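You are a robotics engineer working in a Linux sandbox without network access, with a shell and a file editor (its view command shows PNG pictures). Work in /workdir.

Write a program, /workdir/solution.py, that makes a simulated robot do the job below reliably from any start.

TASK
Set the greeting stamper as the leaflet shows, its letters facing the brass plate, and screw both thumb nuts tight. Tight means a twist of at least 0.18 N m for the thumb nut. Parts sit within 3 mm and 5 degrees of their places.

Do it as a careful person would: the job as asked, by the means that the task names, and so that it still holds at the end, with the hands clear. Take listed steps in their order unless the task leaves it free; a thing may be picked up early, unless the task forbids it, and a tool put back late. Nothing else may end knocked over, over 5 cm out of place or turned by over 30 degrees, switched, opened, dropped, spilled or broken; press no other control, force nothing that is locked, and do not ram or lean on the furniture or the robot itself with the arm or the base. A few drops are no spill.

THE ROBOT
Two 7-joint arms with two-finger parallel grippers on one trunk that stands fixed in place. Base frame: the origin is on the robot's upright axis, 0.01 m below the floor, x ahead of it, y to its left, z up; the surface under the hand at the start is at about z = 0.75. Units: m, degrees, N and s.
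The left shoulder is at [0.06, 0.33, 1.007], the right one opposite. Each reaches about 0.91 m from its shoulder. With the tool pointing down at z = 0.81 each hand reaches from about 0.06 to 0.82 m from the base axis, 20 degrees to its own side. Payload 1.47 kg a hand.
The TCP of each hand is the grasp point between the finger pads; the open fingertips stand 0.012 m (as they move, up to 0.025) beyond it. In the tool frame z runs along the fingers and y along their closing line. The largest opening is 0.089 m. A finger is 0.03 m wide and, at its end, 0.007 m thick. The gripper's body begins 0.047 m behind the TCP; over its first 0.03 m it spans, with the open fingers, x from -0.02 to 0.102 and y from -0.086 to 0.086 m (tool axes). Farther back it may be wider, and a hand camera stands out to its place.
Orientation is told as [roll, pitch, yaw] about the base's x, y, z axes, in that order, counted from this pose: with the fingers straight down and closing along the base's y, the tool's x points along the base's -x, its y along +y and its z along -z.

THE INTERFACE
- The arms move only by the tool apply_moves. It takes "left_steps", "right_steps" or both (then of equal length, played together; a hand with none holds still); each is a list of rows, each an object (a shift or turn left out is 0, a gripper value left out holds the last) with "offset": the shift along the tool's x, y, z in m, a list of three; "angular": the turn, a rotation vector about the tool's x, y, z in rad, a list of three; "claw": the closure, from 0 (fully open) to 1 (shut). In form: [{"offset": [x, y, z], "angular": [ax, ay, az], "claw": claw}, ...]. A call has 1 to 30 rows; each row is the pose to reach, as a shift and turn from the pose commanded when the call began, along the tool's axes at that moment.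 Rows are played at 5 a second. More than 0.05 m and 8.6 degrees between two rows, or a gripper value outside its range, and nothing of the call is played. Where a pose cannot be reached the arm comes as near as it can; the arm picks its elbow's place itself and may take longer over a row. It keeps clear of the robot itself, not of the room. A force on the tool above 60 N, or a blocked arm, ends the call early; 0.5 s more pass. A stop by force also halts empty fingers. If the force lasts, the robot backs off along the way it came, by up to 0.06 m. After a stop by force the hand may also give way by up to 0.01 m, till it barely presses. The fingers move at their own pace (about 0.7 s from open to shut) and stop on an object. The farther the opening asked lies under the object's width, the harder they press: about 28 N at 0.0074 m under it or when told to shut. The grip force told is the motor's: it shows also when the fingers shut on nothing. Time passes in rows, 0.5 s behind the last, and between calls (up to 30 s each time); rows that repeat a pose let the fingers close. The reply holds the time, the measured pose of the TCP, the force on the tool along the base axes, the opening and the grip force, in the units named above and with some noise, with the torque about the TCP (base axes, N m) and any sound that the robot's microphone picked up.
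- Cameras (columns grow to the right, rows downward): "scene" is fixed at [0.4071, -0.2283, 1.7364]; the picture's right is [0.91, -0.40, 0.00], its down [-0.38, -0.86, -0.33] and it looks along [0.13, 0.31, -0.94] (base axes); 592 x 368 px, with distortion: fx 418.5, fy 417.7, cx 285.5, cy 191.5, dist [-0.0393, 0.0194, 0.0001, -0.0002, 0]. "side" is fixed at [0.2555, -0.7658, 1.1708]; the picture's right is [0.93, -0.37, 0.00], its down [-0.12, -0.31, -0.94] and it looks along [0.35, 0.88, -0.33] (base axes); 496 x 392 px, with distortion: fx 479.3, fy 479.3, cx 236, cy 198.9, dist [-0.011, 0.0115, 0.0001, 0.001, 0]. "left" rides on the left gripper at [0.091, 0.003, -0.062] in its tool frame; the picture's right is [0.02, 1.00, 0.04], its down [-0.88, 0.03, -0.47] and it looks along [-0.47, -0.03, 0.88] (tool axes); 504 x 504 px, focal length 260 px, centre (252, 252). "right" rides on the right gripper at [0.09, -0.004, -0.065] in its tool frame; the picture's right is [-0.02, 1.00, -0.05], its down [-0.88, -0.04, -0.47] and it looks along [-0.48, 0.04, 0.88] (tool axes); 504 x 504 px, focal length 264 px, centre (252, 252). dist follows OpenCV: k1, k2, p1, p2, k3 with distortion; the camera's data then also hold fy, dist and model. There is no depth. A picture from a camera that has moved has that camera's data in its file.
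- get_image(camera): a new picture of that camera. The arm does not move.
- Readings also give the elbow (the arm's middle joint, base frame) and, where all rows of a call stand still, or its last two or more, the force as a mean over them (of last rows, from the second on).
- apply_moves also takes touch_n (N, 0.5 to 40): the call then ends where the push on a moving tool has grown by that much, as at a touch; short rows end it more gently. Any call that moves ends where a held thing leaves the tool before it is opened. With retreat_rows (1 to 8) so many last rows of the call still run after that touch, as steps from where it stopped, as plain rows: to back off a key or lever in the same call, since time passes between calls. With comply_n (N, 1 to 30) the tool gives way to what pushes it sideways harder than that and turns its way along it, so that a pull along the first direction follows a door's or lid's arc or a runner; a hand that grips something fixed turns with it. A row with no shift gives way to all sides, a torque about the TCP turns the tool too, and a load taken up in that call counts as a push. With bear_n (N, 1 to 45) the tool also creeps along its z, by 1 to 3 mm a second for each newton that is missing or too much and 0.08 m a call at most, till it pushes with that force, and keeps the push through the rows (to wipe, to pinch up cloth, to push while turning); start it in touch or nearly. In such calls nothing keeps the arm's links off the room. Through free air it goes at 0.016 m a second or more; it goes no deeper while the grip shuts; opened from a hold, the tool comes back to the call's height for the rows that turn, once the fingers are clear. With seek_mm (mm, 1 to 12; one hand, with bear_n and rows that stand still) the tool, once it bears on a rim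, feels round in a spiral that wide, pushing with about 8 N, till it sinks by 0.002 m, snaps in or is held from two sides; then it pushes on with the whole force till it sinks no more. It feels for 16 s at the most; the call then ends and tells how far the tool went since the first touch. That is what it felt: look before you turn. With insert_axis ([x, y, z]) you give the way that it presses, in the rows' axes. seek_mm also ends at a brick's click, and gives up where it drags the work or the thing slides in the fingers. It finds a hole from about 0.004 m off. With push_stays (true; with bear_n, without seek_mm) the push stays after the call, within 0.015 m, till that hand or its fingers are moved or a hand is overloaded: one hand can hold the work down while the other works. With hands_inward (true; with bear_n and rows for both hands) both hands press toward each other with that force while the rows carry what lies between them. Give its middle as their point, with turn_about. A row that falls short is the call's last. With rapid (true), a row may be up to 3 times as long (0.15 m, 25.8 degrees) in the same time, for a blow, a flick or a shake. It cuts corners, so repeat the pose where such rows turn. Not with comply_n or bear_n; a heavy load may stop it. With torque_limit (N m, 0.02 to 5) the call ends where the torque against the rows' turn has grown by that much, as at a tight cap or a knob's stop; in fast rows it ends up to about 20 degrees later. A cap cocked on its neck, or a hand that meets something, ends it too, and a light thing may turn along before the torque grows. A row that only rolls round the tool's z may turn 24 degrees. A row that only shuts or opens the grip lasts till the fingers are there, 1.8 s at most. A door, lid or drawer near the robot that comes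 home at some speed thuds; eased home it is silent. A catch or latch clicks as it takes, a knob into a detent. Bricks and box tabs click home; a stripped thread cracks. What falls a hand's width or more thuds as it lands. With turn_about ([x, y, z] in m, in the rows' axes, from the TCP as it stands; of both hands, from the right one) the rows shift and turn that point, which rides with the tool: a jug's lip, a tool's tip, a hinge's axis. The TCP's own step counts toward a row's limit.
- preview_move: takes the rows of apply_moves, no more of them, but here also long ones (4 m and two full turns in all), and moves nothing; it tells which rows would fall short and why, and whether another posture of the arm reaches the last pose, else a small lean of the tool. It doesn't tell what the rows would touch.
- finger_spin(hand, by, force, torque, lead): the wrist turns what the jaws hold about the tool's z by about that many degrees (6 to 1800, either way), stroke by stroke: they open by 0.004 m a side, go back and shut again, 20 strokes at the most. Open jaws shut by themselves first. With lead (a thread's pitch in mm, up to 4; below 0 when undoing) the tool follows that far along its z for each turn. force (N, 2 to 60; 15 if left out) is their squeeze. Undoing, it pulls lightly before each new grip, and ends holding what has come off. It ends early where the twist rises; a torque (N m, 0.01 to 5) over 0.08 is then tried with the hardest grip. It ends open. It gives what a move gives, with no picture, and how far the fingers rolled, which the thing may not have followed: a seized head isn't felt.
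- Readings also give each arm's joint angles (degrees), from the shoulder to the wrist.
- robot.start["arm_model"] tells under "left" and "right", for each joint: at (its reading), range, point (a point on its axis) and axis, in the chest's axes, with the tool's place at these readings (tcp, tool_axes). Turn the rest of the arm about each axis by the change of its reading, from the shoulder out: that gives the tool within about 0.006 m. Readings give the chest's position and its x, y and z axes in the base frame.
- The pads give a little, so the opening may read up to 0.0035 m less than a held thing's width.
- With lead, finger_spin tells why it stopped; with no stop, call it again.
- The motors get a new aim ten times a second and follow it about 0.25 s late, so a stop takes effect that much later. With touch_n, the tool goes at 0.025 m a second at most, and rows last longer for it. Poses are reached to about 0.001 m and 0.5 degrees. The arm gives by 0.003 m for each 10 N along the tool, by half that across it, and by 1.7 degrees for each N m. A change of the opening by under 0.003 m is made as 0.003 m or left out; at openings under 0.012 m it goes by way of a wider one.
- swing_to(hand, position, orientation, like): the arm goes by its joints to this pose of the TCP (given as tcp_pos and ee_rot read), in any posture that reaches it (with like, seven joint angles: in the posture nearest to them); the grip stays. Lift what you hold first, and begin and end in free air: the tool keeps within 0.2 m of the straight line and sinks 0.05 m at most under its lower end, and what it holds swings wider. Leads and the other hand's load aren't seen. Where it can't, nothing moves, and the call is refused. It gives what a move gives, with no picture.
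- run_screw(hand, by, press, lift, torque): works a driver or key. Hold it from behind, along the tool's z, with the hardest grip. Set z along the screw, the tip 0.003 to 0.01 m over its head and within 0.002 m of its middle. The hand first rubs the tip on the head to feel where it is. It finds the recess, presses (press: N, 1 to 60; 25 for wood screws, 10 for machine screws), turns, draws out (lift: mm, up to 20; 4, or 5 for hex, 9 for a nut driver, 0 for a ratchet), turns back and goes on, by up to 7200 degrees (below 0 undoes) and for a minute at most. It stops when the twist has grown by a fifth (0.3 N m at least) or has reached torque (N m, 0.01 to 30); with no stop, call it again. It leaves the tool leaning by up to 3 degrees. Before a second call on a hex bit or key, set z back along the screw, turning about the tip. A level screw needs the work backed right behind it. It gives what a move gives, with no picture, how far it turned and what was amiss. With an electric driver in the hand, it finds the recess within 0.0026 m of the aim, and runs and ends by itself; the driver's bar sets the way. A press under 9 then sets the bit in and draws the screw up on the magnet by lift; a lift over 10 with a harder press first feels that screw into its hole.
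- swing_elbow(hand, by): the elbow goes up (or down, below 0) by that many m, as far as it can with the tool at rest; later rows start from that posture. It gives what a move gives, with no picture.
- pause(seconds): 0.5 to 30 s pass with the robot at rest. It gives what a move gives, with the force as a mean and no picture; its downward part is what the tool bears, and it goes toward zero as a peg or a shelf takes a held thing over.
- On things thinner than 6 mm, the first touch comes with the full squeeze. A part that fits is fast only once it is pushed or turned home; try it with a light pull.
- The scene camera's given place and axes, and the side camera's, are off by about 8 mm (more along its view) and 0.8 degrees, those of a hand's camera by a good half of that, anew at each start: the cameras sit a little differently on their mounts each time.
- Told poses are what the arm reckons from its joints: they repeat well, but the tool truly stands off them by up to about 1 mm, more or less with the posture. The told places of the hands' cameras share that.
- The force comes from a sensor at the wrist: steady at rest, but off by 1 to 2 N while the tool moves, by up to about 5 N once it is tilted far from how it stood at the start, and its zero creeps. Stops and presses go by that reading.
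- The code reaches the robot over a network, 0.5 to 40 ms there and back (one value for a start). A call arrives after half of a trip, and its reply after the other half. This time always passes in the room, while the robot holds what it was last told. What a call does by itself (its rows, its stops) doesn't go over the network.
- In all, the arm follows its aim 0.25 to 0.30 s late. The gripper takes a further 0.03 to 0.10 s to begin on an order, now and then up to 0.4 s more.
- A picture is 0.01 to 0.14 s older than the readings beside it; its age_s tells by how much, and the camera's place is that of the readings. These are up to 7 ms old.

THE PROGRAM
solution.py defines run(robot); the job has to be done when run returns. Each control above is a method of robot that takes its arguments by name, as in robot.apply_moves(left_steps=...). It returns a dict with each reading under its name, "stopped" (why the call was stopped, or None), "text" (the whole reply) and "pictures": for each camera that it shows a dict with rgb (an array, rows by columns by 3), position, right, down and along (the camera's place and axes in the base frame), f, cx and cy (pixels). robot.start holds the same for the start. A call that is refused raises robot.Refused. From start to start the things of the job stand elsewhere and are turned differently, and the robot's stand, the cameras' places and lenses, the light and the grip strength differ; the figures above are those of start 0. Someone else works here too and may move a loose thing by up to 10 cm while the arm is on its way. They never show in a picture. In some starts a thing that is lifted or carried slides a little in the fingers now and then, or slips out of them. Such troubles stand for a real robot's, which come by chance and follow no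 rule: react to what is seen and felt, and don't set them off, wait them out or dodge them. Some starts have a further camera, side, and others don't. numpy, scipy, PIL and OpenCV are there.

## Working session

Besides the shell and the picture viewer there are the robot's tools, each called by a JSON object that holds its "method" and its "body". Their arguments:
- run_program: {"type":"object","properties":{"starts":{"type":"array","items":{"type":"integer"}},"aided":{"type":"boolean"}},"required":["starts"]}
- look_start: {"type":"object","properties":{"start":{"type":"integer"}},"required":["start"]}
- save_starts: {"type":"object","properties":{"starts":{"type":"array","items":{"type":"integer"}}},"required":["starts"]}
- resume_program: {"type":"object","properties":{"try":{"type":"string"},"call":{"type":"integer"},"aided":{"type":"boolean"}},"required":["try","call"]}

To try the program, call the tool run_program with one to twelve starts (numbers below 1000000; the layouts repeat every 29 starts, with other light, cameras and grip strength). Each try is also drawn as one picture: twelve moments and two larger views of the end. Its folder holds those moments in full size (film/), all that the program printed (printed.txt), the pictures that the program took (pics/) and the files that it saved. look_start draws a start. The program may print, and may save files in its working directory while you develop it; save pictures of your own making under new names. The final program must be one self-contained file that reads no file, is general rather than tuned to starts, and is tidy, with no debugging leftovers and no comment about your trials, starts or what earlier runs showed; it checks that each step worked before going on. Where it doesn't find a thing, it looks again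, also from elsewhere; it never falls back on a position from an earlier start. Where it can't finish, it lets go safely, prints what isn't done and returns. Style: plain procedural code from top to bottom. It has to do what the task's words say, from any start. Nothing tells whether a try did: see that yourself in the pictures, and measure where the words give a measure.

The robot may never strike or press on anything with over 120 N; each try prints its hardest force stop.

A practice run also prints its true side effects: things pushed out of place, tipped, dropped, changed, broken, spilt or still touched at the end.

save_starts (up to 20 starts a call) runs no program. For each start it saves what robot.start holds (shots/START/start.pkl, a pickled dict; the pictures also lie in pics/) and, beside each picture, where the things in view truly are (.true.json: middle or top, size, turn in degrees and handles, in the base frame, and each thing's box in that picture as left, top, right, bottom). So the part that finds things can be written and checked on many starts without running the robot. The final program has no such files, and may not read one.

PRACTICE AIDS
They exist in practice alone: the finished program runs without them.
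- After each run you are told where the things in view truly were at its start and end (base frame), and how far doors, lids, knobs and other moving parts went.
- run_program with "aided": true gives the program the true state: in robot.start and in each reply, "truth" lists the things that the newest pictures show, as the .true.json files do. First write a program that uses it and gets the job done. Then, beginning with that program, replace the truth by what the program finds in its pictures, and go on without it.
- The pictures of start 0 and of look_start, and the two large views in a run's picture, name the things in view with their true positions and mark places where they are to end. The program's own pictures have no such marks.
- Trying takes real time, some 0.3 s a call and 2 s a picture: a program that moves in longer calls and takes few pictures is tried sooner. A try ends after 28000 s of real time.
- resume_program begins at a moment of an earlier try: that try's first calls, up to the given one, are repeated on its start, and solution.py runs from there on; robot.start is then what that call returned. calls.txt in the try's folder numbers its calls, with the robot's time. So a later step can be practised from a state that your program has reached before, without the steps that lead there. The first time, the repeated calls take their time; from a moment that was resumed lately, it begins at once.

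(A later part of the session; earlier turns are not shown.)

```bash
cd /workdir && wc -l src/*.py && cat src/p1.py
```

```text
  243 src/p1.py
  161 src/p2.py
  192 src/p3.py
  478 src/p4.py
   40 src/p6.py
   10 src/x1.py
 1124 total
"""Assemble the greeting stamper: five type blocks, the cover and two thumb nuts.

Lengths are in mm and angles in degrees, except at the robot's interface.
Poses are 4x4 matrices in the base frame. All that is known is kept in the dict `job`.
"""
import itertools

import cv2
import numpy as np
from numpy.linalg import inv, norm
from scipy.optimize import least_squares
from scipy.spatial.transform import Rotation

SIDE = {"left": 1, "right": -1}
DOWN = np.diag([-1.0, 1.0, -1.0, 1.0])
UP = np.array([0.0, 0.0, 1.0])


# ---------------------------------------------------------------- geometry

def nudge(values):
    """Pose(s) from shift and rotation vector, given as the last axis of six values."""
    values = np.asarray(values, float)
    poses = np.tile(np.eye(4), values.shape[:-1] + (1, 1))
    poses[..., :3, :3] = Rotation.from_rotvec(values[..., 3:6], degrees=True).as_matrix()
    poses[..., :3, 3] = values[..., :3]
    return poses


def shift(x=0.0, y=0.0, z=0.0):
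    pose = np.eye(4)
    pose[:3, 3] = x, y, z
    return pose


def turn(x=0.0, y=0.0, z=0.0):
    return nudge([0, 0, 0, x, y, z])


def moved_to(pose, position):
    return shift(*(position - pose[:3, 3])) @ pose


def apply(pose, points):
    return np.asarray(points, float) @ pose[:3, :3].T + pose[:3, 3]


def rotation_vector(pose):
    return Rotation.from_matrix(pose[:3, :3]).as_rotvec(degrees=True)


def apart(first, second):
    """Distance and angle between two poses."""
    between = inv(first) @ second
    return norm(between[:3, 3]), norm(rotation_vector(between))


def unit(vector):
    return vector / np.maximum(norm(vector, axis=-1, keepdims=True), 1e-9)


def bearing(vector):
    return np.degrees(np.arctan2(vector[1], vector[0]))


def wrap(angle, period=360):
    return (angle + period / 2) % period - period / 2


def lean_of(axis):
    """The rotation vector that tips the vertical over into this axis."""
    angle = np.degrees(np.arccos(np.clip(axis[2], -1, 1)))
    return unit(np.array([-axis[1], axis[0], 0.0])) * angle


def lean_and_yaw(pose):
    lean = lean_of(pose[:3, 2])
    return lean, bearing((turn(*-lean) @ pose)[:3, 0])


def box(x, y, z, rounded=False):
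    """A solid from its three extents: (pose, half sizes, is it an upright cylinder)."""
    extents = np.array([x, y, z], float)
    return shift(*extents.mean(1)), np.ptp(extents, axis=1) / 2, rounded


def cylinder(x, radius, z):
    return box((x - radius, x + radius), (-radius, radius), z, True)


def clearance(points, solids):
    """The least distance from the points to the solids, below zero inside one."""
    least = np.inf
    middle = points.mean(0)
    extent = norm(points - middle, axis=1).max()
    for pose, half, rounded in solids:
        if norm(pose[:3, 3] - middle) - norm(half) - extent > min(least, 40):
            continue
        local = (points - pose[:3, 3]) @ pose[:3, :3]
        over = np.abs(local) - half
        if rounded:
            over = np.c_[np.hypot(local[:, 0], local[:, 1]) - half[0], over[:, 2]]
        least = min(least, (norm(np.maximum(over, 0), axis=1) + np.minimum(over.max(1), 0)).min())
    return min(least, 40)


def hidden(eye, points, solids, margin):
    """Which points the solids, grown by the margin, hide from the eye."""
    covered = np.zeros(len(points), bool)
    for pose, half, rounded in solids:
        origin = apply(inv(pose), eye)
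        rays = apply(inv(pose), points) - origin
        with np.errstate(all="ignore"):
            cuts = np.array([(sign * (half + margin) - origin) / rays for sign in (-1, 1)])
            enter, leave = cuts.min(0).max(1), cuts.max(0).min(1)
            if rounded:
                a, b = (rays[:, :2] ** 2).sum(1), rays[:, :2] @ origin[:2]
                root = np.sqrt(b * b - a * (origin[:2] @ origin[:2] - (half[0] + margin) ** 2))
                enter, leave = np.maximum(enter, (-b - root) / a), np.minimum(leave, (root - b) / a)
        covered |= (enter < leave) & (enter < 1) & (leave > 0)
    return covered


# ---------------------------------------------------------------- shapes of the parts and the hand
# An edge sample is a point and its direction. The parts' sizes are multiplied by job["scale"].
# The brass plate and the blocks' front letters lie on each part's -y side.

def line(start, end, count, trim=0.12):
    start, end = np.array(start, float), np.array(end, float)
    points = start + (end - start) * np.linspace(trim, 1 - trim, count)[:, None]
    return np.c_[points, np.tile(unit(end - start), (count, 1))]


def rectangle(x, length, width, z, counts, trim=0.14):
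    corners = [(x + a * length / 2, b * width / 2, z) for a, b in ((-1, -1), (1, -1), (1, 1), (-1, 1))]
    return np.vstack([line(corners[i], corners[(i + 1) % 4], counts[i % 2], trim) for i in range(4)])


def uprights(length, width, z, count):
    return np.vstack([line((a * length / 2, b * width / 2, z[0]), (a * length / 2, b * width / 2, z[1]), count)
                      for a in (-1, 1) for b in (-1, 1)])


def circle(x, radius, z, count):
    a = np.arange(count) * 2 * np.pi / count
    return np.c_[x + radius * np.cos(a), radius * np.sin(a), 0 * a + z, -np.sin(a), np.cos(a), 0 * a]


POCKETS = (-48, -24, 0, 24, 48)
STUDS = (-78, 78)
FRAME_TOP, BLOCK_TOP, COVER_TOP, STUD_TOP = 15.5, 30, 40, 50
HEAD_MIDDLE = 22.5
HEAD_HALF = np.array([10.8, 13.8, 7.5])

SHAPES = {
    "frame": {
        "solids": [box((-94, 94), (-23, 23), (0, FRAME_TOP))] + [cylinder(x, 3, (0, STUD_TOP)) for x in STUDS],
        "edges": np.vstack([rectangle(0, 187.7, 45.73, FRAME_TOP, (44, 12), 0.1)]
                           + [rectangle(x, 18.72, 22.65, FRAME_TOP, (5, 6)) for x in POCKETS]),
        "barrels": [(x, 3.1, (17, 49), 10) for x in STUDS]},
    "block": {
        "solids": [box((-10.8, 10.8), (-13.8, 13.8), (15, BLOCK_TOP)), box((-9, 9), (-11, 11), (0, 15))],
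        "edges": np.vstack([rectangle(0, 21.55, 27.6, z, (9, 11)) for z in (14.8, BLOCK_TOP)]
                           + [uprights(21.55, 27.6, (15, BLOCK_TOP), 6), uprights(18, 22, (3, 15), 5)]),
        "barrels": []},
    "cover": {
        "solids": [box((-94, 94), (-14, 14), (0, 10)), cylinder(0, 15, (39, 50)), cylinder(0, 11, (10, 56))],
        "edges": np.vstack([rectangle(0, 187.65, 27.85, 10, (40, 8), 0.16), circle(0, 14.9, 50, 24)]
                           + [circle(x, 3.2, 10, 14) for x in STUDS]),
        "barrels": [(0, 14.9, (41, 50), 4)]},
    "nut": {
        "solids": [cylinder(0, 13, (4.6, 11.8)), cylinder(0, 8, (0, 13))],
        "edges": np.vstack([circle(0, 13.1, 4.6, 30), circle(0, 13.1, 11.7, 30), circle(0, 3, 12.9, 16)]),
        "barrels": [(0, 13.1, (4.6, 11.7), 4)]},
}

# Outline of one finger in the tool frame, fully open and shut.
FINGER_EDGES = {
    "open": np.vstack([line((-14.45, 44.43, -22), (-14.45, 44.43, 6), 24, 0),
                       line((-10.5, 44.29, 10.53), (10.5, 44.29, 10.53), 16, 0),
                       line((15.12, 46.5, 10.53), (15.12, 49.8, 10.53), 5, 0),
                       line((15.85, 51.35, -4), (15.85, 51.35, 7.5), 10, 0)]),
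    "shut": np.vstack([line((15.07, 2.2, 22.66), (15.07, 5.2, 22.66), 5, 0),
                       line((15.97, 5.98, 6), (15.97, 5.98, 21), 10, 0),
                       line((10.22, 8, 10.52), (10.22, 11, 10.52), 5, 0),
                       line((8.13, 12.92, -12), (8.13, 12.92, 5), 12, 0)]),
}
FULL_OPENING = 88.8


def kind_of(name):
    """Parts are named like "frame", "red block" or "first nut"."""
    return name.split()[-1]


def solids_of(job, name, pose):
    scale = job["scale"]
    return [(pose @ shift(*place[:3, 3] * scale), half * scale, rounded)
            for place, half, rounded in SHAPES[kind_of(name)]["solids"]]


def other_solids(job, *left_out):
    return [solid for name, pose in job["parts"].items() if name not in left_out
            for solid in solids_of(job, name, pose)]


def fingertip(opening):
    """How far the fingertips stand beyond the TCP at this opening."""
    return np.sqrt(55 ** 2 - (opening / 2 - 8.95) ** 2) - 30.2


def hand_solids(opening):
    """Fingers, links and body in the tool frame."""
    inner, tip = opening / 2, fingertip(opening)
    solids = [box((-38, 38), (-56, 56), (-150, -47))]
    for side in (-1, 1):
        solids += [box((-16, 16), (side * inner, side * (inner + 7)), (tip - 14, tip)),
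                   box((-16, 16), (side * inner, side * (inner + 13)), (tip - 48, tip - 14)),
                   box((-19, 19), (side * (inner - 3), side * (inner + 24)), (-50, tip - 46)),
                   box((-12, 12), (side * inner, side * (inner * 0.6 + 60)), (-80, tip - 60))]
    return solids


def surface_points(solids, spacing):
    clouds = []
    for pose, half, rounded in solids:
        step = spacing * max(1, half.min() / 10)
        grid = np.array(list(itertools.product(*[np.linspace(-1, 1, int(2 * h / step) + 2) for h in half])))
        grid = grid[np.abs(grid).max(1) == 1]
        if rounded:
            grid[:, :2] /= np.maximum(norm(grid[:, :2], axis=1, keepdims=True), 1)
        clouds.append(apply(pose, grid * half))
    return np.vstack(clouds)


def hand_points(job, hand, opening):
    """Points all over the hand with its camera, bracket and plug, in the tool frame."""
    camera = job["camera"][hand]
    extras = [(camera @ shift(z=-13), np.full(3, 15.0), False), box((-66, -38), (-28, 28), (-120, -70)),
              box((38, 85), (-10, 10), (-120, -85)), cylinder(0, 45, (-290, -150))]
    return surface_points(hand_solids(opening) + extras, 9)
```

```bash
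cd /workdir && cat src/p2.py src/p3.py
```

```text
# ---------------------------------------------------------------- moving the arms

def tool_pose(job, hand):
    reply = job["reply"]
    pose = shift(*np.array(reply[hand + "_tcp_pos"]) * 1000)
    pose[:3, :3] = Rotation.from_euler("xyz", reply[hand + "_ee_rot"], degrees=True).as_matrix()
    return pose @ DOWN


def opening_of(job, hand):
    return job["reply"][hand + "_width"] * 1000


def heading(job, hand, point):
    return bearing(point - job["shoulder"][hand])


def posture(job, hand, tool):
    """With the elbow up: the wrist's place, its distance from the shoulder, its bend and its roll.

    The roll runs from 0 to 360; the last joint's stops lie at both ends.
    """
    along = tool[:3, 2]
    flange = tool[:3, 3] - 247 * along - job["shoulder"][hand]
    forearm = unit(flange)
    for _ in range(4):
        outward = unit(forearm - (forearm @ along) * along)
        wrist = flange - 76 * outward
        span = norm(wrist)
        sag = np.arccos(np.clip((span ** 2 + 351.2 ** 2 - 297.7 ** 2) / (2 * span * 351.2), -1, 1)) + 0.2225
        forearm = wrist / span * np.cos(sag) - unit(UP - wrist * wrist[2] / span ** 2) * np.sin(sag)
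    roll = SIDE[hand] * -bearing((-outward @ tool[:3, 0], outward @ tool[:3, 1])) % 360
    return wrist + job["shoulder"][hand], span, np.degrees(np.arccos(forearm @ along)), roll


def reachable(job, hand, tool):
    wrist, span, bend, roll = posture(job, hand, tool)
    return (260 < span < 636 and 22 < bend < 140 and 28 < roll < 332
            and wrist[2] > job["board_top"] + 130 and wrist[0] > 230 and SIDE[hand] * tool[1, 3] > -200)


def path_between(job, hand, start, end, start_roll=None, step=35, angle_step=7.5):
    """Poses along the straight way, turning the way round that the wrist's stops allow."""
    lean, yaw = np.transpose(np.array([lean_and_yaw(pose @ DOWN) for pose in (start, end)], object))
    if start_roll is None:
        start_roll = posture(job, hand, start)[3]
    expected = (SIDE[hand] * (posture(job, hand, end)[3] - start_roll)
                + wrap(heading(job, hand, end[:3, 3]) - heading(job, hand, start[:3, 3])))
    swing = expected + wrap(yaw[1] - yaw[0] - expected)
    way = end[:3, 3] - start[:3, 3]
    count = 1 + int(max(norm(way) / step, (abs(swing) + norm(lean[1] - lean[0])) / angle_step))
    return [shift(*start[:3, 3] + way * t) @ turn(*lean[0] + (lean[1] - lean[0]) * t)
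            @ turn(z=yaw[0] + swing * t) @ DOWN for t in np.arange(1, count + 1) / count]


def play(job, hand, poses, opening=None, **options):
    """Send the tool through the poses. Returns why it stopped, or None."""
    for first in range(0, len(poses), 30):
        batch = poses[first:first + 30]
        steps = [inv(job["aim"][hand]) @ pose for pose in batch]
        rows = [{"offset": (step[:3, 3] / 1000).tolist(), "angular": np.radians(rotation_vector(step)).tolist()}
                for step in steps]
        if opening is not None:
            rows[0]["claw"] = float(np.clip(1 - opening / FULL_OPENING, 0, 1))
        job["reply"] = job["robot"].apply_moves(**{hand + "_steps": rows}, **options)
        reached, stopped = tool_pose(job, hand), job["reply"]["stopped"]
        error = inv(batch[-1]) @ reached
        error = np.r_[error[:3, 3], rotation_vector(error)]
        # Small errors are mostly the joints' play; larger ones mean that the commanded pose was changed.
        if stopped or np.abs(error).max() > 3:
            error *= np.abs(error) > 0.7
        else:
            error *= np.where(np.abs(error) > 1.2, 0.8, 0.1)
        job["aim"][hand] = batch[-1] @ nudge(error)
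        if stopped or apart(reached, batch[-1])[0] > 6:
            return stopped or "fell short"
    return None


def glide(job, hand, target, opening=None, step=35, **options):
    roll = job["reply"][hand + "_joint angles"][6] + 180
    return play(job, hand, path_between(job, hand, job["aim"][hand], target, roll, step), opening, **options)


def set_opening(job, hand, opening):
    play(job, hand, [job["aim"][hand]] * 3, opening)
    return opening_of(job, hand)


def rise(job, hand, height):
    return glide(job, hand, shift(z=height) @ job["aim"][hand], step=15)


def upright_tool(job, hand, position, roll, outward_lean=0.0):
    """A downward tool pose, by the wrist's roll and the fingers' lean away from the shoulder."""
    ahead = heading(job, hand, np.array(position, float))
    return shift(*position) @ turn(z=ahead) @ turn(y=-outward_lean) @ turn(z=SIDE[hand] * roll) @ DOWN


def straighten_arm(job, hand):
    """In free air, bring the arm back to its plain posture with the elbow up."""
    tool = job["aim"][hand]
    joints = job["reply"][hand + "_joint angles"]
    if abs(joints[2]) < 20:
        return
    like = [float(-SIDE[hand] * heading(job, hand, tool[:3, 3])), 0.0, 0.0, joints[3], 0.0, 70.0,
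            float(posture(job, hand, tool)[3] - 180)]
    angles = Rotation.from_matrix((tool @ DOWN)[:3, :3]).as_euler("xyz", degrees=True)
    try:
        job["reply"] = job["robot"].swing_to(hand=hand, position=(tool[:3, 3] / 1000).tolist(),
                                             orientation=angles.tolist(), like=like)
    except job["robot"].Refused:
        return
    if apart(tool_pose(job, hand), tool)[0] > 3:
        job["aim"][hand] = tool_pose(job, hand)


def park(job, hand):
    """Take a hand up and back to its own side, out of the other's way."""
    rest = upright_tool(job, hand, job["shoulder"][hand] + [360, 70 * SIDE[hand], 0], 70)
    if apart(job["aim"][hand], rest)[0] < 10:
        return
    headroom = job["board_top"] + 150 - job["aim"][hand][2, 3]
    if headroom > 0:
        rise(job, hand, headroom)
    glide(job, hand, rest)
    straighten_arm(job, hand)


def travel(job, hand, target, held=None):
    """Go up, across and down to the target, no higher than the things on the way ask for.

    `held` is the name and the pose in the tool frame of what the hand carries. Returns whether it arrived.
    """
    park(job, "left" if hand == "right" else "right")
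    points = hand_points(job, hand, opening_of(job, hand))
    if held:
        points = np.vstack([points, surface_points(solids_of(job, *held), 9)])
    solids = other_solids(job, held and held[0]) + job["furniture"]
    start, roll = job["aim"][hand], job["reply"][hand + "_joint angles"][6] + 180
    ends = min(clearance(apply(pose, points), solids) for pose in (start, target))
    if norm((target - start)[:2, 3]) > 40:
        # Loose parts may have been moved unseen, so a long way leads over the tallest of them.
        solids.append(box((0, 1200), (-900, 900), (0, job["board_top"] + 56)))
    for height in min(start[2, 3], target[2, 3]) + np.arange(0, 200, 12):
        raised = [shift(z=max(0, height - pose[2, 3])) @ pose for pose in (start, target)]
        across = path_between(job, hand, *raised, roll, step=25)
        if all(clearance(apply(pose, points), solids) > np.clip(ends - 3, 12, 18) for pose in raised + across):
            break
    ascent, descent = ([shift(z=z) @ pose for z in np.arange(0, height - pose[2, 3] - 0.1, 15)] + [top]
                       for pose, top in zip((start, target), raised))
    if play(job, hand, ascent[1:] + [raised[0]] + across + descent[::-1]):
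        return False
    if abs(job["reply"][hand + "_joint angles"][2]) > 35:
        try:
            job["reply"] = job["robot"].swing_elbow(hand=hand, by=0.2)
        except job["robot"].Refused:
            pass
    return True


# ---------------------------------------------------------------- pictures and edge fitting

def told_camera(picture):
    pose = shift(*np.array(picture["position"]) * 1000)
    axes = np.array([picture["right"], picture["down"], picture["along"]]).T
    pose[:3, :3] = Rotation.from_matrix(axes).as_matrix()
    return pose


def make_view(job, hand, picture):
    smooth = cv2.GaussianBlur(np.asarray(picture["rgb"], np.float32), (0, 0), 0.7)
    return {"hand": hand, "tool": told_camera(picture) @ inv(job["told_camera"][hand]),
            "opening": opening_of(job, hand), "image": smooth,
            "focal": picture["f"], "centre": np.array([picture["cx"], picture["cy"]]) - 0.5}


def take_view(job, hand):
    job["reply"] = job["robot"].pause(seconds=0.5)
    return make_view(job, hand, job["robot"].get_image(camera=hand)["pictures"][hand])


def camera_of(job, view):
    return view["tool"] @ job["camera"][view["hand"]]


def to_pixels(view, points):
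    """Pixels of points given in the camera's own frame."""
    return points[..., :2] / np.maximum(points[..., 2:], 1) * view["focal"] + view["centre"]


def project(job, view, points):
    return to_pixels(view, apply(inv(camera_of(job, view)), points))


def on_plane(job, view, pixel, height):
    """Where the ray through a pixel meets the level plane at this height."""
    camera = camera_of(job, view)
    ray = camera[:3, :3] @ np.r_[(pixel - view["centre"]) / view["focal"], 1]
    return camera[:3, 3] + ray * (height - camera[2, 3]) / min(ray[2], -1e-3)


def lookup(image, pixels):
    """The image's values at a two-dimensional array of pixels."""
    pixels = pixels.astype(np.float32)
    return cv2.remap(image, pixels[..., 0], pixels[..., 1], cv2.INTER_LINEAR, borderMode=cv2.BORDER_REPLICATE)


def in_sight(job, view, points, solids=(), margin=1.5):
    """Which points lie in the picture, hidden neither by the hand nor by the solids."""
    pixels = project(job, view, points)
    inside = (pixels.min(1) > 5) & (pixels < np.array(view["image"].shape[1::-1]) - 6).all(1)
    hand = [(view["tool"] @ pose, half, rounded) for pose, half, rounded in hand_solids(view["opening"])]
    inside[inside] = ~hidden(camera_of(job, view)[:3, 3], points[inside], hand + list(solids), margin)
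    return inside


def visible_edges(job, view, name, pose):
    """The part's edge samples, at nominal size, that this view shows."""
    shape = SHAPES[kind_of(name)]
    eye = apply(inv(pose), camera_of(job, view)[:3, 3]) / job["scale"]
    samples = [shape["edges"]]
    for x, radius, (low, high), count in shape["barrels"]:
        for side in (-1, 1):
            a = np.arctan2(eye[1], eye[0] - x) + side * np.arccos(min(1, radius / np.hypot(eye[0] - x, eye[1])))
            foot = (x + radius * np.cos(a), radius * np.sin(a))
            samples.append(line(foot + (low,), foot + (high,), count))
    samples = np.vstack(samples)
    samples = samples[~hidden(eye, samples[:, :3], shape["solids"], -0.3)]
    return samples[in_sight(job, view, apply(pose, samples[:, :3] * job["scale"]), other_solids(job, name))]


def trace(view, samples, poses):
    """Pixels and unit tangents of edge samples, for a stack of poses in the camera's frame."""
    rotations = np.swapaxes(poses[:, :3, :3], 1, 2)
    points = samples[:, :3] @ rotations + poses[:, None, :3, 3]
    pixels = to_pixels(view, points)
    return pixels, unit(to_pixels(view, points + samples[:, 3:] @ rotations) - pixels)


def nearest_edges(view, pixels, tangents, reach):
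    """Search across each sample for an edge. Returns its pixel, the normal and whether there is one."""
    normals = tangents[:, ::-1] * [1, -1]
    steps = np.arange(-reach - 1, reach + 1.01, 0.5)
    across = pixels[:, None] + normals[:, None] * steps[:, None]
    profile = np.mean([lookup(view["image"], across + tangents[:, None] * t) for t in (-1, 0, 1)], 0)
    slope = norm(profile[:, 2:] - profile[:, :-2], axis=2)
    peaks = (slope[:, 1:-1] >= slope[:, 2:]) & (slope[:, 1:-1] >= slope[:, :-2])
    best = np.argmax(np.sqrt(slope[:, 1:-1]) * peaks * np.exp(-0.6 * (steps[2:-2] / reach) ** 2), 1)
    index = np.arange(len(pixels))
    before, top, after = (slope[index, best + k] for k in range(3))
    offsets = steps[best + 2] + 0.25 * np.clip((before - after) / np.minimum(before - 2 * top + after, -1e-6), -1, 1)
    return pixels + normals * offsets[:, None], normals, peaks[index, best] & (top > 4.5)


def search_edges(sights, place, trials):
    """Of the trial parameters, those that put the samples on the clearest edges.

    `sights` lists (view, samples); `place` maps a stack of parameters to a stack of poses for each sight.
    """
    scores = []
    softened = [cv2.GaussianBlur(view["image"], (0, 0), 0.9) for view, _ in sights]
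    for batch in np.array_split(trials, 1 + len(trials) // 1500):
        score = np.zeros(len(batch))
        for (view, samples), image, poses in zip(sights, softened, place(batch)):
            pixels, tangents = trace(view, samples, poses)
            across, along = (norm(lookup(image, pixels + way) - lookup(image, pixels - way), axis=2)
                             for way in (tangents[..., ::-1] * [1.5, -1.5], tangents * 1.5))
            score += np.tanh((across - along) / 35).sum(1)
        scores.append(score)
    return trials[np.argmax(np.concatenate(scores))]


def fit_edges(sights, place, start, spread, reaches=(4, 3, 2, 1.5)):
    """Robust least squares on the edges, each parameter held to zero by its spread.

    Returns the parameters and the share of the samples that lie on an edge.
    """
    values, stiffness = np.array(start, float), 1 / np.maximum(spread, 1e-4) ** 2
    for reach in reaches:
        stack = values + np.vstack([np.zeros(len(values)), np.eye(len(values)) * 0.01])
        misses = []
        for (view, samples), poses in zip(sights, place(stack)):
            pixels, tangents = trace(view, samples, poses)
            edges, normals, found = nearest_edges(view, pixels[0], tangents[0], reach)
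            misses.append(((pixels - edges) * normals).sum(2)[:, found])
        misses = np.hstack(misses)
        slopes, change = (misses[1:] - misses[0]) / 0.01, np.zeros(len(values))
        for _ in range(10):
            weighted = slopes / (1 + ((misses[0] + change @ slopes) / (0.35 * reach)) ** 2) ** 2
            change = -np.linalg.solve(weighted @ slopes.T + np.diag(stiffness),
                                      weighted @ misses[0] + stiffness * values)
        values += change
    return values, np.sum(np.abs(misses[0] + change @ slopes) < 0.8) / sum(len(s) for _, s in sights)


def trial_grid(ranges, steps):
    axes = [np.linspace(-r, r, 2 * int(np.ceil(r / step)) + 1) for r, step in zip(ranges, steps)]
    return np.stack(np.meshgrid(*axes), -1).reshape(-1, len(axes))


def fit_part(job, views, name, pose, ranges, spread, axes=None):
    """Fit a part's pose to the views. Returns the pose and the share of its edges that were found.

    It is sought within `ranges` and then refined within `spread`: six values each, along and about `axes`.
    """
    axes = shift(*pose[:3, 3]) if axes is None else axes
    sized = inv(axes) @ pose @ np.diag([job["scale"]] * 3 + [1])
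    step = min(norm(camera_of(job, view)[:3, 3] - pose[:3, 3]) / view["focal"] for view in views) * 2.5
    angle_step = np.degrees(step / (85 if kind_of(name) in ("frame", "cover") else 16))
    values, quality = np.zeros(6), 0.0
    for stage in ("search", "fit"):
        sights = [(view, visible_edges(job, view, name, axes @ nudge(values) @ inv(axes) @ pose)) for view in views]
        sights = [(view, samples) for view, samples in sights if len(samples) >= 15]
        if not sights:
            return pose, 0.0
        cameras = [inv(camera_of(job, view)) @ axes for view, _ in sights]

        def place(stack):
            return [camera @ nudge(stack) @ sized for camera in cameras]

        if stage == "search":
            values = search_edges(sights, place, trial_grid(ranges, [step] * 3 + [angle_step] * 3))
        else:
            values, quality = fit_edges(sights, place, values, np.array(spread))
    return axes @ nudge(values) @ inv(axes) @ pose, quality


def finger_sights(views):
    """The fingers' outlines, each in the mean of all the views with that opening."""
    sights = []
    for state, opening in (("open", FULL_OPENING), ("shut", 0)):
        alike = [view for view in views if abs(view["opening"] - opening) < 1]
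        if alike:
            merged = dict(alike[0], image=np.mean([view["image"] for view in alike], 0))
            sights.append((merged, np.vstack([FINGER_EDGES[state], FINGER_EDGES[state] * [1, -1, 1, 1, -1, 1]])))
    return sights


def calibrate_on_fingers(job, hand, views):
    """Find how the camera truly sits on the hand from where it sees the fingers."""
    sights, told = finger_sights(views), job["told_camera"][hand]

    def place(stack):
        return [inv(nudge(stack) @ told)] * len(sights)

    values = search_edges(sights, place, trial_grid((13, 13, 15, 0, 0, 0), [1.0] * 6))
    values, quality = fit_edges(sights, place, values, np.array([5, 5, 5, 0.8, 0.5, 0.8]))
    if quality > 0.6:
        job["camera"][hand] = nudge(values) @ told
    return quality > 0.6
```

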